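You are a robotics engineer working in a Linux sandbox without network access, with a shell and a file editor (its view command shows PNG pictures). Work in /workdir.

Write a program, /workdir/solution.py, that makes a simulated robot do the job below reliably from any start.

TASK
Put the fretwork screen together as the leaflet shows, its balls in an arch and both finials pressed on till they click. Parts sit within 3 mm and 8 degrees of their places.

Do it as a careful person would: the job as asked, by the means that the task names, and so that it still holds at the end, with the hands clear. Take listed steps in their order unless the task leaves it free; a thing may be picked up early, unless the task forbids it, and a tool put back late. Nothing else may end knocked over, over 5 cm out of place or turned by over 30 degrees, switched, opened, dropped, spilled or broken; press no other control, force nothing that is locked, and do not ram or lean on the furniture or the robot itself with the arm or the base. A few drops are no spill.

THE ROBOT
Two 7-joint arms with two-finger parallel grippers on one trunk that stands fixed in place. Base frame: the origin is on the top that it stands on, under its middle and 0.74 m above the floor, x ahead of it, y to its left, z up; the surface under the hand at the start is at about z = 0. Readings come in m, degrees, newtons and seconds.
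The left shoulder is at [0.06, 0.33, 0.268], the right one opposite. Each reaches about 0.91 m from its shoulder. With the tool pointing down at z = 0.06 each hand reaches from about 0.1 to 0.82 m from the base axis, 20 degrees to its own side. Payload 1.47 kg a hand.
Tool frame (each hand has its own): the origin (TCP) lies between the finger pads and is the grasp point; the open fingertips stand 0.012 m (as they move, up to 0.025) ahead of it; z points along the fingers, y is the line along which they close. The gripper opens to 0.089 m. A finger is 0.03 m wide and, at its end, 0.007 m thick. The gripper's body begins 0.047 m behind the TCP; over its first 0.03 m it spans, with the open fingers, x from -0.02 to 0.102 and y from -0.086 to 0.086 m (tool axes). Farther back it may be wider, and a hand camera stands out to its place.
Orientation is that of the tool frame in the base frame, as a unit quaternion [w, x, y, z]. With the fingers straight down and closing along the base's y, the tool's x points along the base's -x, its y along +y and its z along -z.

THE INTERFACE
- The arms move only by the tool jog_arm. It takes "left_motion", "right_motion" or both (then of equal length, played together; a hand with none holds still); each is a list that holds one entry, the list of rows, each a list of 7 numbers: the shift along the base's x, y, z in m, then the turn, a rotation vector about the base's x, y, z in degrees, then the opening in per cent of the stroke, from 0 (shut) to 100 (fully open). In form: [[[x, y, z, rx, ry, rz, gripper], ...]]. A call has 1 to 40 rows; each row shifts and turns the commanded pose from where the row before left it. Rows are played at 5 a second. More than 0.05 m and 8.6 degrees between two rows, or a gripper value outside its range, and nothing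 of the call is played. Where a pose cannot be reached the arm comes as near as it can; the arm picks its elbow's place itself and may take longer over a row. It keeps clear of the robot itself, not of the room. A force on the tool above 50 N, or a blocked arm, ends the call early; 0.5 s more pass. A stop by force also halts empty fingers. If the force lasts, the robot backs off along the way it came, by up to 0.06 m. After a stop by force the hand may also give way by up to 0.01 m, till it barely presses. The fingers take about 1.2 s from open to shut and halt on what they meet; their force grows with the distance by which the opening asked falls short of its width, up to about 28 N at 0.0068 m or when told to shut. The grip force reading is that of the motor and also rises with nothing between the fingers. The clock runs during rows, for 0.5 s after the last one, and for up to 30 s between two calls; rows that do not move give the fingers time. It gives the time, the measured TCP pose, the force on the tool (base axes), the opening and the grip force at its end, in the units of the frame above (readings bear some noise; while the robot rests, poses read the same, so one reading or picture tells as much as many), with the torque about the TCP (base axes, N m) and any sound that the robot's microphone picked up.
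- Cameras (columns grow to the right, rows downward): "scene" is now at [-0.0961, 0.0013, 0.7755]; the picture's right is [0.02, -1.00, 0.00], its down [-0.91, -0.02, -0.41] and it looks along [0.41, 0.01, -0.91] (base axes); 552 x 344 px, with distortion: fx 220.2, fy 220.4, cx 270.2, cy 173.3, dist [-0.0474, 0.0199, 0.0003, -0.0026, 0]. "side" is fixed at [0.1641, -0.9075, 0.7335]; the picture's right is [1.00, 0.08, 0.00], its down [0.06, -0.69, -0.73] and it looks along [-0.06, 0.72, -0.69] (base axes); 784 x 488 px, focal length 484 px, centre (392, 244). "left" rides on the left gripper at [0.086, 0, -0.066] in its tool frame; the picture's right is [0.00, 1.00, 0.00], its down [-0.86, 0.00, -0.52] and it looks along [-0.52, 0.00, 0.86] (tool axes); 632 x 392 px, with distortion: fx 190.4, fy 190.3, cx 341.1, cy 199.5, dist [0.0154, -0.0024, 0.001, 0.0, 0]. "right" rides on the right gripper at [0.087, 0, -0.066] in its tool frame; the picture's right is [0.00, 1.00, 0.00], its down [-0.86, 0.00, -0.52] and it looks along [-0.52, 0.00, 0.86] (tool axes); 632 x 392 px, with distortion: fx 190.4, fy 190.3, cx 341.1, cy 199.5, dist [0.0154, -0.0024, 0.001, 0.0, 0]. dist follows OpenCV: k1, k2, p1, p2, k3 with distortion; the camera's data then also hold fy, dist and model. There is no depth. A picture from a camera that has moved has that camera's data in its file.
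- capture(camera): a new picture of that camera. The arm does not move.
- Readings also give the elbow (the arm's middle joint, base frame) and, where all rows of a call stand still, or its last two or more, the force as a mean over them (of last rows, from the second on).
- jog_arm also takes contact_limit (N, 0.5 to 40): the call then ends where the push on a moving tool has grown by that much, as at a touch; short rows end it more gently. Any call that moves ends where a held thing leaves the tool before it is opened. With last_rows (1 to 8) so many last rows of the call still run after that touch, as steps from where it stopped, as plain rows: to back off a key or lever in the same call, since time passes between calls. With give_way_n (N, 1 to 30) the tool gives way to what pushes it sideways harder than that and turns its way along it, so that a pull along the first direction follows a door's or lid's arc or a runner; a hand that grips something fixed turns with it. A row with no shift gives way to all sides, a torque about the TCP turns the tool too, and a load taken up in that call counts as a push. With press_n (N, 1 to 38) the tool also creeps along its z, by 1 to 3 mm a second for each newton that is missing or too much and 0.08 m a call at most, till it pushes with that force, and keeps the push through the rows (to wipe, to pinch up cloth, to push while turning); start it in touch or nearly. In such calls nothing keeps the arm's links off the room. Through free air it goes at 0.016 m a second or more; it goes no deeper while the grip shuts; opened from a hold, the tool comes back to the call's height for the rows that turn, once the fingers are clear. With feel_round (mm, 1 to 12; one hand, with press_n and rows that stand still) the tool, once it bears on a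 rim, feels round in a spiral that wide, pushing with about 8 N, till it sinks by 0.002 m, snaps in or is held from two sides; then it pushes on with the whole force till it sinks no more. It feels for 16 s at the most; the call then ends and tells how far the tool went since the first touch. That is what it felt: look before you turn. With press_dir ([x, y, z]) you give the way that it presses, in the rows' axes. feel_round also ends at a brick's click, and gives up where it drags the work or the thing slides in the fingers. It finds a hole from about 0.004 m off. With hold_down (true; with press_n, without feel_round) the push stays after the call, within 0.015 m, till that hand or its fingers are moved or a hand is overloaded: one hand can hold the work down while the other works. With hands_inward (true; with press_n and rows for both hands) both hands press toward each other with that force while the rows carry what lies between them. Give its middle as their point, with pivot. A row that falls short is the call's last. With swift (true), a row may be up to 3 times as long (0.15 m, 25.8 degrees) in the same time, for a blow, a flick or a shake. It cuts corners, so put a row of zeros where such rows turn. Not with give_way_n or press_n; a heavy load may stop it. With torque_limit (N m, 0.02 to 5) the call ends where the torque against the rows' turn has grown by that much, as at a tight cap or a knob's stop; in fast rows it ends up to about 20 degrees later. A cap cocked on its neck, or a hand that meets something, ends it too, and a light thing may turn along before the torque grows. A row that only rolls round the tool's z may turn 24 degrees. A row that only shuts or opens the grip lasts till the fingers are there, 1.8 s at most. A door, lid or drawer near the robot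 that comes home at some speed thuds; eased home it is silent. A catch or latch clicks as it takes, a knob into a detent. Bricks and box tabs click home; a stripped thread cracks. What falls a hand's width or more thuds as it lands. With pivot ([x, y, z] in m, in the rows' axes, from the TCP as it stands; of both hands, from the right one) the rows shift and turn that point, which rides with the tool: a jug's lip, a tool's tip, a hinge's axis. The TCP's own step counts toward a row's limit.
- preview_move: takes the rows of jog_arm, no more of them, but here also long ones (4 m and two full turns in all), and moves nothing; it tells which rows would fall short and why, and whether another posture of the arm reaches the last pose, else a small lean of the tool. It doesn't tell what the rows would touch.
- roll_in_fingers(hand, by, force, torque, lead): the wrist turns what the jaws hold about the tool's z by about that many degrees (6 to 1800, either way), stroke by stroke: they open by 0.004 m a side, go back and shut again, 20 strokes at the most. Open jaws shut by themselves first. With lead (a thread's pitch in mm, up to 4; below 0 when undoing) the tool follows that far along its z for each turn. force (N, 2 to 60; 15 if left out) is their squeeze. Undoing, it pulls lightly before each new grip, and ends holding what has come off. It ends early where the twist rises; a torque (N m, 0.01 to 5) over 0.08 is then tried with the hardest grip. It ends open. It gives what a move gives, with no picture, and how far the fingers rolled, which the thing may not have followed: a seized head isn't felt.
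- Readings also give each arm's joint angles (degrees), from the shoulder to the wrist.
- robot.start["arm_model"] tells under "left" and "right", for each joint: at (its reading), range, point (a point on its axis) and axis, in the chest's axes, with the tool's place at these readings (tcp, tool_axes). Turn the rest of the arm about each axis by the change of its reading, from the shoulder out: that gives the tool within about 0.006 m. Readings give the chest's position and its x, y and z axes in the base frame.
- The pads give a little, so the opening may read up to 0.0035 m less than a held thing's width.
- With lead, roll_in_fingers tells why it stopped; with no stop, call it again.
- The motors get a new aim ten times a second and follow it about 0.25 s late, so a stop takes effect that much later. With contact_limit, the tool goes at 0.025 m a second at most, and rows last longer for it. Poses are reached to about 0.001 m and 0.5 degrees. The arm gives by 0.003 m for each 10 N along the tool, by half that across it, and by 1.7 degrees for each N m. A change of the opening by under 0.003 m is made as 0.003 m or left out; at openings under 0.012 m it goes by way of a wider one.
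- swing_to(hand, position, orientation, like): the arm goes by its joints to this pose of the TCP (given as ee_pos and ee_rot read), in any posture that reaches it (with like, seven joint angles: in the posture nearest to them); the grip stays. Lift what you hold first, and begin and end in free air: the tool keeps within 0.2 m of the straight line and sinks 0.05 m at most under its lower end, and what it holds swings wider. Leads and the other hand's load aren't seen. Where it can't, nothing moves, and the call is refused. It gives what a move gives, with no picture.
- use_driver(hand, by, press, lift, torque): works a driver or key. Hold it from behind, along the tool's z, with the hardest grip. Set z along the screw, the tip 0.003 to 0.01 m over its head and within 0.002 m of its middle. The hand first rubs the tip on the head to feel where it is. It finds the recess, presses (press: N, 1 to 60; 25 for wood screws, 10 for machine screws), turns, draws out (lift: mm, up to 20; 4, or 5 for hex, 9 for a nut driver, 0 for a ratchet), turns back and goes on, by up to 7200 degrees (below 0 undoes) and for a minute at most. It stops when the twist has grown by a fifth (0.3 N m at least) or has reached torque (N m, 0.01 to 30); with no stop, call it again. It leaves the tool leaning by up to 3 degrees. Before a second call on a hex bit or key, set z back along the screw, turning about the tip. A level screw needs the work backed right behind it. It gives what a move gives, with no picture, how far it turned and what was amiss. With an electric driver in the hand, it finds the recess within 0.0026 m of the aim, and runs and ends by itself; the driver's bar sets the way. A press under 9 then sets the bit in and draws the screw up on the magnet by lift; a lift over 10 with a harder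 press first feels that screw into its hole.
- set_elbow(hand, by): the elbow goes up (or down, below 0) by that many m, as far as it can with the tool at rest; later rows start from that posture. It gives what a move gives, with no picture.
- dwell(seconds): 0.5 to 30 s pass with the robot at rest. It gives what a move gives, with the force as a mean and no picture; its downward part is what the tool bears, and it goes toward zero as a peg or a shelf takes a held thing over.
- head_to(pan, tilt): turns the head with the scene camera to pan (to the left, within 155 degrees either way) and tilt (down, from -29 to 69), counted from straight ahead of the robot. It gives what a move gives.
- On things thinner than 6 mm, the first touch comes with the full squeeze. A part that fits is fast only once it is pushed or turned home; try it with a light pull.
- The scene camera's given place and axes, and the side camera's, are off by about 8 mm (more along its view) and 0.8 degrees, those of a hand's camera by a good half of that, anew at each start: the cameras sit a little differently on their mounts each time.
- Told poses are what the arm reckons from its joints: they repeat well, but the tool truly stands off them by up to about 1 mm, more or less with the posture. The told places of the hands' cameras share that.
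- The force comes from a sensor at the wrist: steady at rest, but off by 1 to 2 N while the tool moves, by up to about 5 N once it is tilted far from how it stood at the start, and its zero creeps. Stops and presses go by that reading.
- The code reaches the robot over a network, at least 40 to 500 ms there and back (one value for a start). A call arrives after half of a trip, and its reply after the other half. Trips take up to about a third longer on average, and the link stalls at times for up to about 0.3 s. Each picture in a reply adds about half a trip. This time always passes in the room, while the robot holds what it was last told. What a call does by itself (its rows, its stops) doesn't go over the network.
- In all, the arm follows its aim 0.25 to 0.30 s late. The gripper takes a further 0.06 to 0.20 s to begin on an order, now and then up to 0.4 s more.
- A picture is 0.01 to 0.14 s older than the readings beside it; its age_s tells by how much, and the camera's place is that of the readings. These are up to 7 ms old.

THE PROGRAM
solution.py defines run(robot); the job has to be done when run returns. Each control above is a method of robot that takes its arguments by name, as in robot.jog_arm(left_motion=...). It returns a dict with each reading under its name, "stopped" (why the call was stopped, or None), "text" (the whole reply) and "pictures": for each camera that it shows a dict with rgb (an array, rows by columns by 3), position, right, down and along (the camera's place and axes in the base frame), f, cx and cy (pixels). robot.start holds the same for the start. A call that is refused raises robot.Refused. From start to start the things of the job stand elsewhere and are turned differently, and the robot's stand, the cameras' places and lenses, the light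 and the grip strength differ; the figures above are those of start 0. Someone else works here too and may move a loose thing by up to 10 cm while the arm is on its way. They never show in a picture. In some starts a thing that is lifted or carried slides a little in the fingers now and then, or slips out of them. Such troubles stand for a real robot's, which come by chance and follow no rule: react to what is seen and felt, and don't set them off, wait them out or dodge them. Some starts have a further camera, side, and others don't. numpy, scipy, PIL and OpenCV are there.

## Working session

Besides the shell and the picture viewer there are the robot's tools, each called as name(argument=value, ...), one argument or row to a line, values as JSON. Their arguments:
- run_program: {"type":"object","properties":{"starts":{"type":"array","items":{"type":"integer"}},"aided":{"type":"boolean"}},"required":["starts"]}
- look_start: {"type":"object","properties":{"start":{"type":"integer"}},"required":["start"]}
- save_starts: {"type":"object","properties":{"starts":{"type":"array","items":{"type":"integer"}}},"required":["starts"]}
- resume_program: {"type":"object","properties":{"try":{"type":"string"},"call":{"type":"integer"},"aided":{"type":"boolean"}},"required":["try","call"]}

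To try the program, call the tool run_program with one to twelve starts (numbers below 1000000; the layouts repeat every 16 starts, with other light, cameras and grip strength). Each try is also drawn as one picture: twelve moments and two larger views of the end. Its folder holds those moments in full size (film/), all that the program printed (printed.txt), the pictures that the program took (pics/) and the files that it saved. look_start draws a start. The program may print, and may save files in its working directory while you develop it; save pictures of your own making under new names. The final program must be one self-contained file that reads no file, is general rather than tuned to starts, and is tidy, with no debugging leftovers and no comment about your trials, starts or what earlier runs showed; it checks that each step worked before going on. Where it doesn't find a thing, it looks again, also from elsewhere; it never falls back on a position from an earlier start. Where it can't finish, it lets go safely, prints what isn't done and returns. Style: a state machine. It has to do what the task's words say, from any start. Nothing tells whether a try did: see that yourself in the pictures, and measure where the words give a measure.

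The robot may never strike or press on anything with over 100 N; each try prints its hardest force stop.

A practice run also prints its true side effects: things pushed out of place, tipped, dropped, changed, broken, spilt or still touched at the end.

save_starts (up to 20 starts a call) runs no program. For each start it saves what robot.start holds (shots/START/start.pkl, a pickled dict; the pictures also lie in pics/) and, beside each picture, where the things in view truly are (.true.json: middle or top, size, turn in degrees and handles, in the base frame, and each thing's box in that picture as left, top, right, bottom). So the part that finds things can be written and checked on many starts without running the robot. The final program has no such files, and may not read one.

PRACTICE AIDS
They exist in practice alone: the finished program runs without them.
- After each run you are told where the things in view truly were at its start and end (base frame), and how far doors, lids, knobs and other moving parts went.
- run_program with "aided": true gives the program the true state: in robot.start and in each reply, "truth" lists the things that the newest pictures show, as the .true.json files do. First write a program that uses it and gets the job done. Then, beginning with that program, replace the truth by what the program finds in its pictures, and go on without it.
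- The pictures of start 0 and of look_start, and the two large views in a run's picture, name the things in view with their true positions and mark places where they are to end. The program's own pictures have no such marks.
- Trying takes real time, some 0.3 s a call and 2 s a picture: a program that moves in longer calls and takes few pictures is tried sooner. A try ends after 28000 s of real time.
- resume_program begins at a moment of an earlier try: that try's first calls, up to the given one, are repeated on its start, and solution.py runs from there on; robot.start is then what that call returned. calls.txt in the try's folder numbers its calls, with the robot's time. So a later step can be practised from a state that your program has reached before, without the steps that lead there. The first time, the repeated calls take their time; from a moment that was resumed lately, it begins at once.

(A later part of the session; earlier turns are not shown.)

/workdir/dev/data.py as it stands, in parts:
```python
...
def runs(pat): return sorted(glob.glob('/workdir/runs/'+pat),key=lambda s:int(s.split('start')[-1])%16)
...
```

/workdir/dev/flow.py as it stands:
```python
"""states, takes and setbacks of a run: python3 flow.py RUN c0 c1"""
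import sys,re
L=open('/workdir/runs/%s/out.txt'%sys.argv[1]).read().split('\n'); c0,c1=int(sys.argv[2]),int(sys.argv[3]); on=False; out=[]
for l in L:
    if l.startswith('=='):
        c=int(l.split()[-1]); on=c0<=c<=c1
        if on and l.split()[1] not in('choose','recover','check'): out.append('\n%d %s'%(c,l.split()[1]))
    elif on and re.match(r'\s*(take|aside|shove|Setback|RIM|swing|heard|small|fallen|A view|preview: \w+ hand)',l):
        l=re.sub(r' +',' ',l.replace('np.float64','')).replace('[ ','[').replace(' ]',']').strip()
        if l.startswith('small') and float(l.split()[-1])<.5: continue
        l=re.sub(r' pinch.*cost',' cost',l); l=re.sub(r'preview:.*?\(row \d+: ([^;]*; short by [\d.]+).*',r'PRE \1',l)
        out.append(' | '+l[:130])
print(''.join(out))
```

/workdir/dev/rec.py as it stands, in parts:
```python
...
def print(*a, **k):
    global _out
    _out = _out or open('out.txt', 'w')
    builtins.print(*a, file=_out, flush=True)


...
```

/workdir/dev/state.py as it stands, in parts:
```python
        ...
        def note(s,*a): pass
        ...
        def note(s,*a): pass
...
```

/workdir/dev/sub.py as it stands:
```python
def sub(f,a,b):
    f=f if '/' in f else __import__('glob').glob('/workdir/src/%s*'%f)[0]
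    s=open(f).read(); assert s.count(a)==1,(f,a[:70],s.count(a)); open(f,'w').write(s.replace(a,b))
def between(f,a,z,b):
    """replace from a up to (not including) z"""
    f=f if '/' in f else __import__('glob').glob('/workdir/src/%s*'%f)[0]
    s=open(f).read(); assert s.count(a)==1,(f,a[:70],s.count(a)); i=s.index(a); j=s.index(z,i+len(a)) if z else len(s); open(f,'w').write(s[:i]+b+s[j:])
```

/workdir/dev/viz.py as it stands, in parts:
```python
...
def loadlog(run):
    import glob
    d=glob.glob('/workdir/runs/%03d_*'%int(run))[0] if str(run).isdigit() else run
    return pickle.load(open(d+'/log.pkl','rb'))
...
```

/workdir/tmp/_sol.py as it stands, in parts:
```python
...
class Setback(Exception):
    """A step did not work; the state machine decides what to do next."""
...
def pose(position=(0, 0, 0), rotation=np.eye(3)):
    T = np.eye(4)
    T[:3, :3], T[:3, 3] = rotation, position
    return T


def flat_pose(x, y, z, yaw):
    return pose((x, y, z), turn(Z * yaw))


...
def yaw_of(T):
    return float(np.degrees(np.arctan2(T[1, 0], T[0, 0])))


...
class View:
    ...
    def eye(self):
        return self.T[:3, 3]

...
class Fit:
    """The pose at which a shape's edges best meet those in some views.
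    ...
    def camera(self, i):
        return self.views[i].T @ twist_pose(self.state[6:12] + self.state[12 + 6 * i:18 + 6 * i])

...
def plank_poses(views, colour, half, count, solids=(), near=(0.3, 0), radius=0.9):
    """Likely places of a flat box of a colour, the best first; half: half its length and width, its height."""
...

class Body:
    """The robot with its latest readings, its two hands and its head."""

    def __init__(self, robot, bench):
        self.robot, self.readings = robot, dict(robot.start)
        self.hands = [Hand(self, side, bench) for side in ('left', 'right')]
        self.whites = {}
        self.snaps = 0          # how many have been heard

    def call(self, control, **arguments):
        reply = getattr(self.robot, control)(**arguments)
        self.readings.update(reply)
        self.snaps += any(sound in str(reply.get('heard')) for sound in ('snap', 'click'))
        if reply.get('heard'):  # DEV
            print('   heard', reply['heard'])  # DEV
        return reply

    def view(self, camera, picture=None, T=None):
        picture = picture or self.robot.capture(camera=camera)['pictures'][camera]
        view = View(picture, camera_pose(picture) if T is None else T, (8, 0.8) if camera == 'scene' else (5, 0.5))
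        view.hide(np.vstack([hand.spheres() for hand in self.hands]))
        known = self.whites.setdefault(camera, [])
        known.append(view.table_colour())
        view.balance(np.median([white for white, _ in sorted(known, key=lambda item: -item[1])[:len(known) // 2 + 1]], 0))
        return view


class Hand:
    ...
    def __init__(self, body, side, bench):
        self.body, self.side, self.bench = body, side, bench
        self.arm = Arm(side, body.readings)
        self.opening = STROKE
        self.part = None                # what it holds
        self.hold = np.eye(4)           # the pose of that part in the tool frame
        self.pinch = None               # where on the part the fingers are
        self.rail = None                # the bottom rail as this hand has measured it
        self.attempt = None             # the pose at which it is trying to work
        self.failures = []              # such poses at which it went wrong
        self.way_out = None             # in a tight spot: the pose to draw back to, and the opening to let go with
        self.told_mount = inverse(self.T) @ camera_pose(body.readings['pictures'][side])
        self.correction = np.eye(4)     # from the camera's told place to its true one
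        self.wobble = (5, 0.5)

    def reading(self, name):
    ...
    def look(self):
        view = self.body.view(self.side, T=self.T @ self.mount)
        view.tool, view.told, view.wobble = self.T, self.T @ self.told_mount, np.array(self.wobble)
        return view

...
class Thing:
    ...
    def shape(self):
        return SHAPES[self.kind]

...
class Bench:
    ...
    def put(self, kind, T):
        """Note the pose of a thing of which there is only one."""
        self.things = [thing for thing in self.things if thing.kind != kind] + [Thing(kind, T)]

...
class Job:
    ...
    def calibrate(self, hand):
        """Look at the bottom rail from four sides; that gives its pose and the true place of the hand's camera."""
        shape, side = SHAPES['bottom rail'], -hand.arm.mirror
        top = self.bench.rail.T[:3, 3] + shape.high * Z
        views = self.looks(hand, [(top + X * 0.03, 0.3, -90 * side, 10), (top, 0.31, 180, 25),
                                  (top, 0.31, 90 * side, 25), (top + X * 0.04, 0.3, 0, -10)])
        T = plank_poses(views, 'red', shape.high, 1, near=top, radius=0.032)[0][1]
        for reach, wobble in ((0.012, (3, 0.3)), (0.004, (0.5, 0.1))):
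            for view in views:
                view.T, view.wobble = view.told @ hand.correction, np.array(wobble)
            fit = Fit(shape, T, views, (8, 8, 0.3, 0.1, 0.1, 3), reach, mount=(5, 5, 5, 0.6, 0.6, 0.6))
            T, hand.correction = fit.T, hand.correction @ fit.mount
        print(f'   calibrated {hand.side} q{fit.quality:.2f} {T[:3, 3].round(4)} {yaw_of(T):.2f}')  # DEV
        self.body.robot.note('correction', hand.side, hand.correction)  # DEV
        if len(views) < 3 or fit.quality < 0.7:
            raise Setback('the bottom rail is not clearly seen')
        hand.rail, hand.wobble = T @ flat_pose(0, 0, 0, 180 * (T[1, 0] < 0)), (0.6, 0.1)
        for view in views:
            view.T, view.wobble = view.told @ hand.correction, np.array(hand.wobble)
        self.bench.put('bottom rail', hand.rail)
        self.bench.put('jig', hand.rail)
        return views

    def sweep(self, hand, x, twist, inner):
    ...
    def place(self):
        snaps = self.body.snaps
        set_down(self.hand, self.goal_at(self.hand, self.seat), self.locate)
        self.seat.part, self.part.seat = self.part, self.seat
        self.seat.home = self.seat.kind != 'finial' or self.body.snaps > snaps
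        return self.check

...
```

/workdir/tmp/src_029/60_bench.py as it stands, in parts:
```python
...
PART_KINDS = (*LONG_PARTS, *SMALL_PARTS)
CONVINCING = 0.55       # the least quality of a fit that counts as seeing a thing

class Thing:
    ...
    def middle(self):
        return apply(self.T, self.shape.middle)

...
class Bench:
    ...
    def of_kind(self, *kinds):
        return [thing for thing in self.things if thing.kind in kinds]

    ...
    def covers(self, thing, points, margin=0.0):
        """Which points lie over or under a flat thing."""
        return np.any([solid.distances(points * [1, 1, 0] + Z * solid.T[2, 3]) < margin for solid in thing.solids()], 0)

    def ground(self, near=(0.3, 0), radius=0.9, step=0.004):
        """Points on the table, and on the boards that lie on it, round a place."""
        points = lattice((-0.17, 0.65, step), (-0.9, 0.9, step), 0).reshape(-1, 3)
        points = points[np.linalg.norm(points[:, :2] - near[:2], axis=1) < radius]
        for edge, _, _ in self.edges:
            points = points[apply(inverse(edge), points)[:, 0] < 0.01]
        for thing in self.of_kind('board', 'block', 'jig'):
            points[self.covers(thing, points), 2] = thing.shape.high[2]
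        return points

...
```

```bash
cd /workdir/dev; python3 - <<'EOF'
from sub import *
between('80',"        T = plank_poses(views, 'red', shape.high, 1, near=top, radius=0.032)[0][1]\n","        self.bench.put('bottom rail', hand.rail)","""        for guess in 0.008 * np.vstack([np.zeros(3), np.eye(3), -np.eye(3)]):
            correction = pose(guess)
            T = plank_poses(remounted(views, correction), 'red', shape.high, 1, near=top, radius=0.032)[0][1]
            for reach in (0.02, 0.01, 0.004):
                fit = Fit(shape, T, remounted(views, correction), (8, 8, 0.3, 0.1, 0.1, 3), reach, mount=(5, 5, 5, 0.6, 0.6, 0.6))
                T, correction = fit.T, correction @ fit.mount
            print(f'   calibrated {hand.side} q{fit.quality:.2f} {T[:3, 3].round(4)} {yaw_of(T):.2f}')  # DEV
            if len(views) > 2 and fit.quality > 0.7:
                break
        else:
            raise Setback('the bottom rail is not clearly seen')
        hand.rail, hand.correction = T @ flat_pose(0, 0, 0, 180 * (T[1, 0] < 0)), correction
        self.body.robot.note('correction', hand.side, hand.correction)  # DEV
""")
sub('80',"""        self.bench.put('jig', hand.rail)
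        return views
""","""        self.bench.put('jig', hand.rail)
        return remounted(views, correction)
""")
sub('50',"        self.wobble = (5, 0.5)\n","")
sub('50',"""        view.tool, view.told, view.wobble = self.T, self.T @ self.told_mount, np.array(self.wobble)
""","""        view.tool, view.told = self.T, self.T @ self.told_mount
""")
sub('50',"(8, 0.8) if camera == 'scene' else (5, 0.5))","(8, 0.8) if T is None else (0.6, 0.1))")
sub('50','''class Body:''','''def remounted(views, correction):
    """The views of a hand, given this correction to the told place of its camera."""
    for view in views:
        view.T = view.told @ correction
    return views


class Body:''')
EOF
grep -n "wobble" ../src/*.py | cut -c1-170; grep -n "\.wobble" *.py | cut -c1-60; for r in 16 13 20 39 25; do grep -B3 -A1 "left the tool" ../runs/029_start$r/out.txt | grep "stopped:\|==" | cut -c1-30,110-200; done; python3 flow.py 029_start16 320 360 | cut -c1-330; python3 flow.py 029_start31 430 510 | cut -c1-330;python3 flow.py 029_start3 570 690 | cut -c1-330
```

```text
../src/30_vision.py:34:    def __init__(self, picture, T, wobble):
../src/30_vision.py:35:        self.rgb, self.T, self.wobble = np.asarray(picture['rgb']), T, np.array(wobble)
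../src/30_vision.py:49:        view.T, view.wobble = inverse(frame) @ self.T, np.full(2, 1e-3)
../src/30_vision.py:166:    mount: the same for a camera mount that all the views share.  Each view may also wobble on its own."""
../src/30_vision.py:172:        spreads = np.concatenate([spread * scale, mount * scale] + [np.repeat(v.wobble, 3) * scale for v in views])
bore.py:23:            small.append(dict(T=v.T,focal=v.focal
cal2.py:8:            for v in views: v.T,v.wobble=v.told@C,
cal2.py:32:                for v,t in zip(views,told): v.tol
calv.py:7:            for v in views: v.T,v.wobble=v.told@C,
data.py:25:    for v in views: v.T=v.told; v.wobble=np.array
data.py:28:    for v in vs: v.T=v.told@f.mount; v.wobble=np.
data.py:31:    for v in views: v.T=v.told@h.correction; v.wo
data.py:84:        if x[0]=='note' and x[1][0]=='correction'
fallen.py:13:            if kw[0]=='correction': b.hands[kw[
state.py:51:            if kw[0]=='correction': h=b.hands[kw
== place ('post', -0.155) cloc
   stopped: stopped in row 20 ed one [ 0.2053 -0.1462  0.2199] [-0.8  0.3  0.6]
== recover ('post', -0.155) cl
== put_aside None clock 153.8 
   stopped: stopped in row 19 red one [ 0.4282 -0.0286  0.298 ] [ 0.5  0.  -0.4]
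== recover None clock 159.7 cp
== place ('low spindle', -0.1)
   stopped: stopped in row 12 ed one [ 0.2282 -0.1751  0.2056] [ 0.2 -0.7 -0.2]
== recover ('low spindle', -0.
== place ('finial', -0.155) cl
Setback: the right arm was sto now the measured one
== recover ('finial', -0.155) 
== place ('top rail', 0.0) clo
   stopped: stopped in row 8 (d one [0.291  0.2724 0.1192] [-0.3  1.1 -0.1]
== recover ('top rail', 0.0) c
== place ('ball', 0.0) clock 5
   stopped: stopped in row 6 (ed one [ 0.3316 -0.3203  0.101 ] [ 0.5  0.7 -0.3]
== recover ('ball', 0.0) clock

328 fetch | take post right lean 90 cost 452 opening 0.050 z [-0.01 0.01 -1.] yaw 91 q [-21. -21. 78. 147. 33. 42. -59.]
339 place | Setback: the right hand cannot get there
341 place | Setback: the right hand cannot get there
343 place | Setback: the right hand cannot get there
345 put_aside | aside post [0.266 -0.095 0.014] -> [0.452 0.032 0.014]
357 search | fallen post [0.4496 0.121 0.0127] 89.5 0.66 | fallen post [0.4496 0.121 0.0127] 89.5 0.66 | fallen post [0.4455 0.1252 0.0323] 89.4 0.34

435 place
452 fetch | Setback: the right hand cannot get there
453 search | small finial [0.093 -0.1676 0.012] 96 0.87
467 fetch | Setback: the right hand cannot get there
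469 search | small finial [0.0932 -0.1676 0.0118] 95 0.86
482 fetch | take finial right lean 90 cost 378 opening 0.062 z [-0.21 -0.46 -0.86] yaw -126 q [94. -13. -21. 156. -0. 66. -162.]
493 put_aside | aside finial [0.11 -0.178 0.013] -> [0.347 -0.031 0.014]
506 search | small finial [0.3301 -0.02 0.012] 93 0.85

577 fetch | Setback: the right hand cannot get there
578 search | small finial [0.1138 -0.417 0.0117] 97 0.87
591 fetch | Setback: the right hand cannot get there
593 search | small finial [0.1137 -0.4169 0.0116] 97 0.89
606 fetch | PRE the arm would meet the robot's body; short by 0.028 | PRE the arm would meet the robot's body; short by 0.029 | Setback: the right hand cannot get there
613 search | small finial [0.1134 -0.4162 0.0116] 96 0.87
625 free | shove finial right cost -58 from [0.113 -0.416 0.012] by [-0.041 -0.08 0.] z [-0.63 0.32 -0.71]
632 search | small finial [0.082 -0.4531 0.0121] 97 0.91
645 fetch | take finial right lean 120 cost 301 opening 0.048 z [-0.19 0.34 -0.92] yaw 119 q [63. 45. -127. 168. 29. 71. 144.]
655 put_aside | aside finial [0.092 -0.47 0.014] -> [0.2 -0.597 0.015]
668 search | small finial [0.191 -0.5807 0.012] 97 0.87
681 fetch | take finial right lean 90 cost 230 opening 0.048 z [0.11 0. -0.99] yaw -180 q [59. 43. -120. 164. 56. 55. 72.]
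```

```bash
cd /workdir/dev; cat > slips2.py <<'EOF'
from data import *
import os
for d in runs('0[12][0-9]_*'):
    if not os.path.exists(d+'/log.pkl') or int(d.split('/')[-1][:3])<19: continue
    log=[x for x in loadlog(d) if x[0]!='note']
    for i,(n,kw,r) in enumerate(log):
        if isinstance(r,dict) and 'left the tool' in str(r.get('stopped')):
            side='left' if 'left hand' in r['stopped'] else 'right'
            j=i-1
            while j>0 and not(log[j][0]=='jog_arm' and side+'_motion' in log[j][1] and log[j][1][side+'_motion'][0][-1][6]>0): j-=1
            while not(log[j][0]=='jog_arm' and side+'_motion' in log[j][1] and log[j][1][side+'_motion'][0][-1][6]==0): j+=1
            g=log[j][2]
            print(d[-11:],i,n[:3],'gap %.3f'%g[side+'_finger_gap'],'calls',i-j,'t %.1f'%(r['clock']-g['clock']),np.round(g[side+'_ee_pos'],2),np.round(r[side+'_ee_pos'],2),r.get('heard'))
EOF
python3 slips2.py
```

```text
029_start16 257 jog gap 0.028 calls 3 t 7.5 [0.29 0.34 0.14] [ 0.21 -0.15  0.22] None
/022_start1 511 swi gap 0.025 calls 2 t 4.0 [ 0.43 -0.08  0.03] [ 0.42 -0.1   0.06] None
/024_start1 364 jog gap 0.028 calls 3 t 5.0 [0.35 0.21 0.14] [ 0.29 -0.02  0.2 ] None
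/024_start1 551 jog gap 0.035 calls 3 t 6.1 [ 0.19 -0.58  0.03] [ 0.3  -0.24  0.09] None
/029_start3 492 jog gap 0.036 calls 1 t 1.7 [0.37 0.1  0.03] [0.37 0.1  0.06] None
/025_start3 152 swi gap 0.036 calls 2 t 3.8 [ 0.26 -0.04  0.03] [ 0.33 -0.03  0.12] None
029_start20 439 swi gap 0.025 calls 2 t 5.3 [ 0.28 -0.15  0.03] [ 0.28 -0.25  0.06] None
/019_start5 94 jog gap 0.012 calls 2 t 6.1 [0.25 0.22 0.14] [ 0.22 -0.02  0.31] thud
/022_start6 138 jog gap 0.012 calls 2 t 7.1 [0.25 0.22 0.14] [ 0.2  -0.02  0.37] thud
/022_start6 165 swi gap 0.012 calls 2 t 6.6 [0.17 0.24 0.14] [0.45 0.08 0.26] thud
/022_start7 166 jog gap 0.012 calls 2 t 6.2 [0.2  0.57 0.14] [0.2  0.44 0.37] thud
029_start39 484 jog gap 0.036 calls 3 t 5.9 [0.43 0.36 0.03] [0.29 0.27 0.12] None
/025_start8 127 swi gap 0.035 calls 2 t 4.9 [ 0.12 -0.24  0.03] [ 0.17 -0.19  0.06] None
/019_start8 206 jog gap 0.028 calls 2 t 7.6 [0.32 0.41 0.14] [0.22 0.01 0.31] thud
029_start25 291 jog gap 0.035 calls 3 t 5.8 [ 0.26 -0.44  0.04] [ 0.33 -0.32  0.1 ] None
028_start12 118 jog gap 0.011 calls 3 t 6.2 [0.29 0.17 0.14] [ 0.25 -0.09  0.2 ] None
029_start13 92 jog gap 0.036 calls 3 t 8.3 [ 0.26 -0.16  0.04] [ 0.43 -0.03  0.3 ] thud
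029_start13 179 jog gap 0.012 calls 3 t 6.2 [0.28 0.15 0.14] [ 0.23 -0.18  0.21] None
025_start13 293 swi gap 0.035 calls 4 t 7.5 [ 0.25 -0.42  0.04] [ 0.35 -0.08  0.27] thud
025_start13 533 jog gap 0.025 calls 1 t 1.8 [ 0.11 -0.48  0.03] [ 0.11 -0.48  0.06] None
028_start13 92 jog gap 0.036 calls 3 t 7.2 [ 0.26 -0.16  0.04] [ 0.36 -0.09  0.3 ] thud
```

```bash
cd /workdir/dev; grep -n "class Solid" -A22 ../src/00_head.py; python3 - <<'EOF'
from sub import *
sub('60','''        """Points on the table, and on the boards that lie on it, round a place."""''','''        """Points on the table, and on the flat things on it, round a place."""''')
sub('60',"""        for thing in self.of_kind('board', 'block', 'jig'):
            points[self.covers(thing, points), 2] = thing.shape.high[2]
""","""        for thing in sorted(self.of_kind(*FLAT_THINGS), key=lambda thing: thing.middle[2]):
            points[self.covers(thing, points), 2] = thing.middle[2] + thing.shape.high[2] / 2
""")
sub('60',"CONVINCING = 0.55 ","FLAT_THINGS = ('board', 'block', 'jig', 'bottom rail', 'top rail')\nCONVINCING = 0.55 ")
EOF
grep -n "'jig'\|'block'\|'board'" ../src/20_shapes.py; sed -n '/def find_small_parts/,/guesses = \[\]/p' ../src/60_bench.py
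```

```text
127:class Solid:
128-    """An obstacle: a box of the given size about a pose, grown by a radius."""
129-
130-    def __init__(self, T, size=(0, 0, 0), radius=0.0):
131-        self.T, self.half, self.radius = T, np.asarray(size, float) / 2, radius
132-        span = np.abs(T[:3, :3]) @ self.half + radius
133-        self.low, self.high = T[:3, 3] - span, T[:3, 3] + span
134-
135-    def distances(self, points):
136-        d = np.abs((points - self.T[:3, 3]) @ self.T[:3, :3]) - self.half
137-        return np.linalg.norm(np.maximum(d, 0), axis=-1) + np.minimum(d.max(-1), 0) - self.radius
138-
139-
140-def slab(low, high):
141-    low, high = np.array(low, float), np.array(high, float)
142-    return Solid(pose((low + high) / 2), high - low)
143-
144-
145-def rod(a, b, radius):
146-    a, b = np.array(a, float), np.array(b, float)
147-    return Solid(axis_pose((a + b) / 2, b - a), (0, 0, np.linalg.norm(b - a)), radius)
148-
149-
154:    'jig': Shape('pale', [Squared(270, 78, 0, 12, 0.02)],
157:    'block': Shape('pale', [Squared(240, 150, 0, 26, 0.01)]),
158:    'board': Shape('pale', [Squared(260, 140, 0, 12, 0.01)]),
    def find_small_parts(self, views, spot):
        """Look for the balls and finials that are wanted; returns the places of doubtful ones.

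        A ball is doubtful while its bore is not plain, unless it lies at the spot that the views were taken for."""
        screens, places = self.screens(), self.ground(step=0.0025)
        for thing in self.things:
            if thing.kind not in ('board', 'block', 'jig', 'peg') and thing.shape.solids(thing.T)[0].low[2] < 0.03:
                places = places[~self.covers(thing, places, 0.008 if thing.kind != 'leaflet' else -0.03)]
        pale = places[colour_map(views, 'pale', places + 0.017 * Z, screens) > 0.2]
        places = places[KDTree(pale).query(places, distance_upper_bound=0.008)[0] < 1]
        guesses = []
```

```bash
cd /workdir; ls; wc -l src/*; grep -n "FLAT_THINGS" src/*; grep -n "'board'" src/*
```

```text
dev
pics
runs
shots
solution.py
src
start0
tmp
   167 src/00_head.py
   293 src/10_arm.py
   160 src/20_shapes.py
   227 src/30_vision.py
   200 src/40_find.py
   298 src/50_hand.py
   322 src/60_bench.py
   407 src/70_handling.py
   333 src/80_job.py
  2407 total
src/60_bench.py:11:FLAT_THINGS = ('board', 'block', 'jig', 'bottom rail', 'top rail')
src/60_bench.py:137:        for thing in sorted(self.of_kind(*FLAT_THINGS), key=lambda thing: thing.middle[2]):
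src/20_shapes.py:158:    'board': Shape('pale', [Squared(260, 140, 0, 12, 0.01)]),
src/60_bench.py:11:FLAT_THINGS = ('board', 'block', 'jig', 'bottom rail', 'top rail')
src/60_bench.py:180:        for board in self.of_kind('board'):
src/60_bench.py:251:            if thing.kind not in ('board', 'block', 'jig', 'peg') and thing.shape.solids(thing.T)[0].low[2] < 0.03:
src/60_bench.py:287:        for thing in self.loose(*PART_KINDS, 'block', 'board'):
src/60_bench.py:298:        for kind in ('top rail', 'block', 'board'):
src/60_bench.py:301:                if kind == 'board':
src/70_handling.py:104:        roomy = hand.work_space(pinch.width + spare, [part] + hand.bench.of_kind('board'), extra)
```

```bash
cd /workdir; cat src/60_bench.py
```

```text
# ----------------------------------------------------------------------------- what is on the table

TALLEST_PART = 0.19
LEAFLET_HEIGHT = 0.265
UPRIGHTS = (*SHOULDERS, 'post')
SMALL_PARTS = ('ball', 'finial')
LONG_PARTS = (*UPRIGHTS, 'top rail')
PART_KINDS = (*LONG_PARTS, *SMALL_PARTS)
FLAT_THINGS = ('board', 'block', 'jig', 'bottom rail', 'top rail')
CONVINCING = 0.55       # the least quality of a fit that counts as seeing a thing


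class Thing:
    """A part or a fixture; seat is where on the screen it has been set in."""

    def __init__(self, kind, T, quality=1.0):
        self.kind, self.T, self.quality, self.seat = kind, T, quality, None
        self.stays_in_reach = False     # known to be within reach when the screen stands

    @property
    def shape(self):
        return SHAPES[self.kind]

    @property
    def middle(self):
        return apply(self.T, self.shape.middle)

    @property
    def tilt(self):
        tilt = angle(self.T[:3, 2], Z)
        return min(tilt, 180 - tilt) if self.kind in ('ball', 'top rail') else tilt

    @property
    def stands_in_hole(self):
        return self.kind in UPRIGHTS and self.tilt < 20

    def solids(self):
        return self.shape.solids(self.T, 0.006 if self.kind == 'leaflet' else 0.0)


class Seat:
    """A part's place on the screen; entry is how far above it the part first meets what takes it."""

    def __init__(self, step, kind, x, height, entry):
        self.step, self.kind, self.entry = step, kind, entry
        self.place = pose((x / 1000, 0, height))
        self.part = None
        self.home = False       # whether that part needs no more pressing


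def leaflet_seats():
    """The leaflet's steps: spindles in an arch, posts, balls, top rail, finials."""
    arch = ('low spindle', 'middle spindle', 'high spindle', 'middle spindle', 'low spindle')
    return ([Seat(0, kind, x, 0.007, TENON) for kind, x in zip(arch, SPINDLE_HOLES)]
            + [Seat(1, 'post', x, 0.007, TENON) for x in POST_HOLES]
            + [Seat(2, 'ball', x, 0.007 + SHOULDERS[kind] / 1000, 0.157 - SHOULDERS[kind] / 1000) for kind, x in zip(arch, SPINDLE_HOLES)]
            + [Seat(3, 'top rail', 0, 0.151, 0.032)]
            + [Seat(4, 'finial', x, 0.169, 0.014) for x in POST_HOLES])


class Bench:
    """What is known of the table and of the things on it."""

    def __init__(self):
        self.edges = []         # of the table: (pose, is a wall, margin)
        self.things = []
        self.seats = leaflet_seats()
        self.surveyed = False

    def of_kind(self, *kinds):
        return [thing for thing in self.things if thing.kind in kinds]

    def loose(self, *kinds):
        return [thing for thing in self.of_kind(*kinds) if thing.seat is None]

    def wanted(self, *kinds):
        """The kind of each part that the screen still lacks and whose place is not known."""
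        return [kind for kind in kinds for _ in range(sum(seat.kind == kind for seat in self.seats) - len(self.of_kind(kind)))]

    def neighbours(self, part):
        """The other parts that lie close beside one."""
        spheres = moved_spheres(part.T, part.shape.spheres())
        return [other for other in self.loose(*PART_KINDS) if other is not part and not other.stands_in_hole
                and clearance(spheres[None, :, :3], spheres[:, 3], other.solids())[0] < 0.02]

    def put(self, kind, T):
        """Note the pose of a thing of which there is only one."""
        self.things = [thing for thing in self.things if thing.kind != kind] + [Thing(kind, T)]

    @property
    def rail(self):
        return self.of_kind('bottom rail')[0]

    def room(self):
        """The table, the walls and the mast; low down, fingers may feel their way a little past the table's edge."""
        walls = [Solid(edge @ pose((0.25 + back - margin, 0, 1 + foot)), (0.5, 4, 2))
                 for edge, wall, margin in self.edges if wall for back, foot in ((0, 0.09), (0.015, -0.2))]
        return [slab((-0.3, -1.2, -0.2), (1.0, 1.2, 0))] + walls + MAST

    def brinks(self):
        """Where no part should be pushed: past the table's edges and in among the robot's columns."""
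        return ([Solid(edge @ pose(X * 0.25), (0.5, 4, 4)) for edge, _, _ in self.edges]
                + [slab((-0.5, -0.33, 0), (0.09, 0.33, 1)), slab((-0.5, -1, 0), (0, 1, 1))]
                + [Solid(pose(column.T[:3, 3] * [1, 1, 0]), radius=0.11) for column in COLUMNS[::2]])

    def screens(self, without=()):
        """What can stand in the way of a look."""
        return MAST + [solid for thing in self.things if thing not in without and thing.kind != 'peg' for solid in thing.solids()]

    def solids(self, without=()):
        """What can stand in the way of a move."""
        if self.surveyed:
            return self.room() + [solid for thing in self.things if thing not in without for solid in thing.solids()]
        leaflets = [solid for thing in self.of_kind('leaflet') for solid in thing.shape.solids(thing.T, 0.03)]
        return self.room() + [slab((0.05, -1, 0), (0.7, 1, TALLEST_PART))] + (leaflets or [slab((0.4, -1, 0), (0.7, 1, LEAFLET_HEIGHT + 0.01))])

    def finished_screen(self):
        return [solid for seat in self.seats for solid in SHAPES[seat.kind].solids(self.rail.T @ seat.place)]

    def is_behind_screen(self, part):
        """Whether a part lies between the robot and the place of the screen."""
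        along, across, _ = apply(inverse(self.rail.T), part.middle)
        return abs(along) < 0.2 and across > 0

    def covers(self, thing, points, margin=0.0):
        """Which points lie over or under a flat thing."""
        return np.any([solid.distances(points * [1, 1, 0] + Z * solid.T[2, 3]) < margin for solid in thing.solids()], 0)

    def ground(self, near=(0.3, 0), radius=0.9, step=0.004):
        """Points on the table, and on the flat things on it, round a place."""
        points = lattice((-0.17, 0.65, step), (-0.9, 0.9, step), 0).reshape(-1, 3)
        points = points[np.linalg.norm(points[:, :2] - near[:2], axis=1) < radius]
        for edge, _, _ in self.edges:
            points = points[apply(inverse(edge), points)[:, 0] < 0.01]
        for thing in sorted(self.of_kind(*FLAT_THINGS), key=lambda thing: thing.middle[2]):
            points[self.covers(thing, points), 2] = thing.middle[2] + thing.shape.high[2] / 2
        return points

    # --- reading pictures

    def fit(self, thing, views, shift=3.0, T=None, shape=None):
        """Fit a thing that lies about, or another pose or shape in its stead; it may be off by shift mm."""
        T, shape = thing.T if T is None else T, shape or thing.shape
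        if thing.kind in SMALL_PARTS:
            spread, pivot = (shift, shift, 1.5, 8, 8, 8), None
        elif thing.stands_in_hole:
            spread, pivot = (shift, shift, 0.5, 0.5, 0.5, 6), T[:3, 3]
        elif thing.kind in UPRIGHTS or abs(T[2, 3]) > 0.002:
            spread, pivot = (shift, shift, 3, 4, 4, 4), None
        else:
            spread, pivot = (shift, shift, 0.3, 0.1, 0.1, 0.5 * shift), None
        return Fit(shape, T, views, spread, 0.0013 * shift, self.screens([thing]), pivot)

    def find_plank(self, kind, views, near=(0.3, 0), radius=0.9):
        """Look for the top rail, the board or the block, flat on the table."""
        shape, best = SHAPES[kind], None
        others = [thing for thing in self.things if thing.kind != kind]
        covered = [solid for thing in others for solid in thing.shape.solids(thing.T, 0.002) if thing.kind not in ('jig', 'peg')]
        for score, T in plank_poses(views, shape.colour, shape.high, 2, covered, near, radius):
            thing = Thing(kind, T)
            fit = self.fit(thing, witnesses(views, thing.middle + 0.015 * Z, self.screens(self.of_kind(*UPRIGHTS, kind)), 5), 7)
            print(f'   {kind} {score:.2f} q{fit.quality:.2f} {fit.T[:2, 3].round(3)}')  # DEV
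            if score > 0.3 and fit.quality > (0.6 if kind == 'top rail' else 0.3) and (best is None or score + fit.quality > best[0]):
                best = (score + fit.quality, fit.T)
        if best:
            self.put(kind, best[1])

    def find_block(self, views):
        """The full block lies under the middle of the uprights, along their rows."""
        places = np.array([thing.T[:2, 3] for thing in self.loose(*UPRIGHTS) if thing.stands_in_hole])
        if len(places) > 3:
            along = np.linalg.svd(places - places.mean(0))[2][0]
            self.put('block', axis_pose((*places.mean(0), 0), Z, (*along, 0)))
            self.find_plank('block', views, places.mean(0), 0.012)

    def find_pegs(self, views):
        """The board may lie either way round; its pegs tell which."""
        for board in self.of_kind('board'):
            ways = [apply(board.T @ flat_pose(0, 0, 0, yaw), np.array(PEGS) / 1000) for yaw in (0, 180)]
            places = max(ways, key=lambda way: sightings(views, SHAPES['peg'], [Z], way + 0.005 * Z).sum())
            self.things = [thing for thing in self.things if thing.kind != 'peg'] + [Thing('peg', pose(place)) for place in places]

    def find_uprights(self, views, near=(0.3, 0), radius=0.9):
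        """Look for the spindles and posts that are wanted, standing in the block."""
        kinds = self.wanted(*UPRIGHTS)
        places = self.ground(near, radius) * [1, 1, 0]
        for thing in self.of_kind(*UPRIGHTS, 'leaflet', 'bottom rail'):
            places = places[~self.covers(thing, places, 0.015)]
        found = [Thing('high spindle', pose(place + 0.007 * Z))
                 for place in upright_places(views, places, len(kinds), self.screens(self.of_kind('block')))]
        self.things += found
        for shift in (6, 3):
            fits = [self.upright_fits(thing, views, shift) for thing in found]
            costs = np.array([[-fit[kind].quality for kind in kinds] for fit in fits]).reshape(len(found), len(kinds))
            for i, j in zip(*linear_sum_assignment(costs)):
                found[i].kind, found[i].T, found[i].quality = kinds[j], fits[i][kinds[j]].T, -costs[i, j]
        for thing, fit in zip(found, fits):  # DEV
            print('   upright', thing.kind, thing.T[:2, 3].round(4), [round(f.quality, 2) for f in fit.values()], round(yaw_of(thing.T) % 90))  # DEV
        self.things = [thing for thing in self.things if thing not in found or thing.quality > 0.45]

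    def upright_fits(self, thing, views, shift):
        views = witnesses(views, thing.middle, MAST, 6)
        fits = {kind: self.fit(thing, views, shift, shape=SHAPES[kind]) for kind in SHOULDERS}
        posts = [self.fit(thing, views, shift, thing.T @ flat_pose(0, 0, 0, yaw), SHAPES['post']) for yaw in (0, 22, 45, 68)]
        return {**fits, 'post': max(posts, key=lambda fit: fit.quality)}

    def is_sure(self, thing, views):
        """Whether a find needs no closer look; with three close views it may be a little less plain."""
        ranges = [np.linalg.norm(view.eye - thing.middle) for view in witnesses(views, thing.middle + 0.005 * Z, self.screens(), 3)]
        return len(ranges) > 1 and ranges[0] < 0.5 and thing.quality > CONVINCING - 0.1 * (len(ranges) == 3 and ranges[2] < 0.32)

    def find_fallen(self, views):
        """Look for wanted long parts that lie or lean somewhere; returns the places of doubtful ones."""
        floors = [Solid(edge @ pose(X * 2), (4, 8, 0.002)) for edge, wall, _ in self.edges if not wall] + [slab((-4, -4, -0.002), (-0.15, 4, 0))]
        known = [solid for thing in self.things if thing.shape.colour == 'red' for solid in thing.shape.solids(thing.T, 0.004)]
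        length = max(SHAPES[kind].length for kind in self.wanted(*LONG_PARTS))
        points = self.ground(step=0.004)[:, None] + np.outer(np.r_[0.005:0.03:0.005, 0.03:min(0.7 * length, 0.2):0.008], Z)
        points = stray_red(views, points.reshape(-1, 3), known + floors, self.screens())
        found = [self.fallen_part(ends, witnesses(views, np.mean(ends, 0) + 0.01 * Z, self.screens(), 5))
                 for ends in sticks_among(points, length, 4)]
        found.sort(key=lambda thing: -thing.quality)
        for thing in found:  # DEV
            print('   fallen', thing.kind, thing.middle.round(4), round(thing.tilt, 1), round(thing.quality, 2))  # DEV
        if found and self.is_sure(found[0], views):
            self.things.append(found[0])
            return self.find_fallen(views) if self.wanted(*LONG_PARTS) else []
        return [thing.middle for thing in found[:2] if thing.quality > 0.25]

    def fallen_part(self, ends, views):
        """The wanted long part that best explains something red between two ends."""
        things, span, along = [], np.linalg.norm(ends[1] - ends[0]), unit(ends[1] - ends[0])
        for kind in sorted(set(self.wanted(*LONG_PARTS))):
            across, lack = unit(np.cross(Z, along)), min(abs(SHAPES[kind].length - span), 0.1)
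            turns = ((np.cross(along, across), along), (across, along)) if kind == 'top rail' else ((along, Z), (-along, Z))
            slides = np.linspace(0, lack, 1 + int(lack / 0.012))
            for axes, slide in itertools.product(turns, slides - slides.mean()):
                thing = Thing(kind, SHAPES[kind].centred(np.mean(ends, 0) + slide * along, *axes))
                thing.T = self.fit(thing, views, 7).T
                fit = self.fit(thing, views)
                things.append(Thing(kind, fit.T, fit.quality))
        return max(things, key=lambda thing: thing.quality)

    def find_small_parts(self, views, spot):
        """Look for the balls and finials that are wanted; returns the places of doubtful ones.

        A ball is doubtful while its bore is not plain, unless it lies at the spot that the views were taken for."""
        screens, places = self.screens(), self.ground(step=0.0025)
        for thing in self.things:
            if thing.kind not in ('board', 'block', 'jig', 'peg') and thing.shape.solids(thing.T)[0].low[2] < 0.03:
                places = places[~self.covers(thing, places, 0.008 if thing.kind != 'leaflet' else -0.03)]
        pale = places[colour_map(views, 'pale', places + 0.017 * Z, screens) > 0.2]
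        places = places[KDTree(pale).query(places, distance_upper_bound=0.008)[0] < 1]
        guesses = []
        for kind, axes, height in (('ball', [Z], 0.0165), ('finial', [Z], 0.02), ('finial', unit(ring(18) - 0.1 * Z), 0.0125)):
            if self.wanted(kind):
                scores = sightings(views, SHAPES[kind], axes, places + height * Z, screens)
                guesses += [(kind, places[i] + height * Z, axes[scores[i].argmax()])
                            for i in peaks(places, scores.max(1, initial=0), 0.02, 0.2, 4 + len(self.wanted(*SMALL_PARTS)))]
        found = [self.small_part(kind, middle, axis, witnesses(views, middle, screens, 5)) for kind, middle, axis in guesses]
        doubtful = []
        for thing in sorted(found, key=lambda thing: -thing.quality):
            apart = all(np.linalg.norm(other.middle - thing.middle) > 0.024 for other in self.of_kind(*SMALL_PARTS) + doubtful)
            if apart and thing.quality > 0.3:  # DEV
                print('   small', thing.kind, thing.middle.round(4), round(thing.tilt), round(thing.quality, 2))  # DEV
            if apart and thing.quality > 0.3 and self.wanted(thing.kind):
                plain = (thing.kind != 'ball' or np.linalg.norm(thing.middle[:2] - spot[:2]) < 0.03
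                         or bore_evidence(witnesses(views, thing.middle, screens, 5), thing.middle, thing.T[None, :3, 2])[0] > 0.35)
                (self.things if plain and self.is_sure(thing, views) else doubtful).append(thing)
        return [thing.middle for thing in doubtful[:3]]

    def small_part(self, kind, middle, axis, views):
        """Make the best of a guess at a ball or a finial; a single view counts for little."""
        if kind == 'ball':
            axes = [dome(6)[bore_evidence(views, middle, dome(6)).argmax()]]
        else:
            axes = [axis, axis * [-1, -1, 1]][:1 + (axis[2] < 0.5)]
        things = [Thing(kind, SHAPES[kind].centred(middle, axis)) for axis in axes]
        fit = max((self.fit(thing, views) for thing in things), key=lambda fit: fit.quality)
        return Thing(kind, fit.T, fit.quality * (1 if len(views) > 1 else 0.4))

    def review(self, views, near=(0.3, 0), radius=0.9):
        """Forget what the views no longer bear out round a place, and look for all that is missing there.

        Returns the places that are worth a closer look."""
        for thing in self.loose(*PART_KINDS, 'block', 'board'):
            seen = witnesses(views, thing.middle + 0.003 * Z, self.screens([thing]))
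            if np.linalg.norm(thing.middle[:2] - near[:2]) < radius and len(seen) > 1:
                fit = self.fit(thing, seen)
                print(f'   review {thing.kind} {thing.middle.round(3)} q{fit.quality:.2f}')  # DEV
                if fit.quality < 0.35:
                    self.things.remove(thing)
        if self.wanted(*UPRIGHTS):
            self.find_uprights(views, near, radius)
        if not self.of_kind('block'):
            self.find_block(views)
        for kind in ('top rail', 'block', 'board'):
            if not self.of_kind(kind):
                self.find_plank(kind, views, near, radius)
                if kind == 'board':
                    self.find_pegs(views)
        return ((self.find_fallen(views) if self.wanted(*LONG_PARTS) else [])
                + (self.find_small_parts(views, near) if self.wanted(*SMALL_PARTS) else []))

    def free_places(self, part):
        """Poses on the bare table at which a part would lie as it does now, but in the open; the best first."""
        places = self.ground(part.middle, 0.4, 0.02)
        for edge, _, _ in self.edges:
            places = places[apply(inverse(edge), places)[:, 0] < -0.12]
        places, room = places[(places[:, 2] == 0) & (places[:, 0] > self.rail.T[0, 3])], 0.05
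        if part.kind == 'top rail':
            lying = [flat_pose(0, 0, 0, yaw_of(thing.T)) for thing in (part, self.rail)]
        else:
            lying = [shifted(part.T, -part.middle * [1, 1, 0] - Z * apply(part.T, part.shape.edges[:, :3])[:, 2].min())]
        poses = np.array([shifted(T, place) for T in lying for place in places])
        spheres = part.shape.spheres()
        centres = spheres[:, :3] @ np.swapaxes(poses[:, :3, :3], 1, 2) + poses[:, None, :3, 3]
        others = room + clearance(centres, spheres[:, 3] + room, self.solids([part])[1:])
        screen = room + clearance(centres, spheres[:, 3] + room, self.finished_screen())
        costs = np.linalg.norm((poses[:, :3, 3] - part.T[:3, 3])[:, :2], axis=1) - 8 * np.minimum(others, 0.05) - 8 * screen
        return poses[peaks(poses[:, :3, 3], np.where(others > 0.012, -costs, -np.inf), 0.03, -np.inf, 6)]
```

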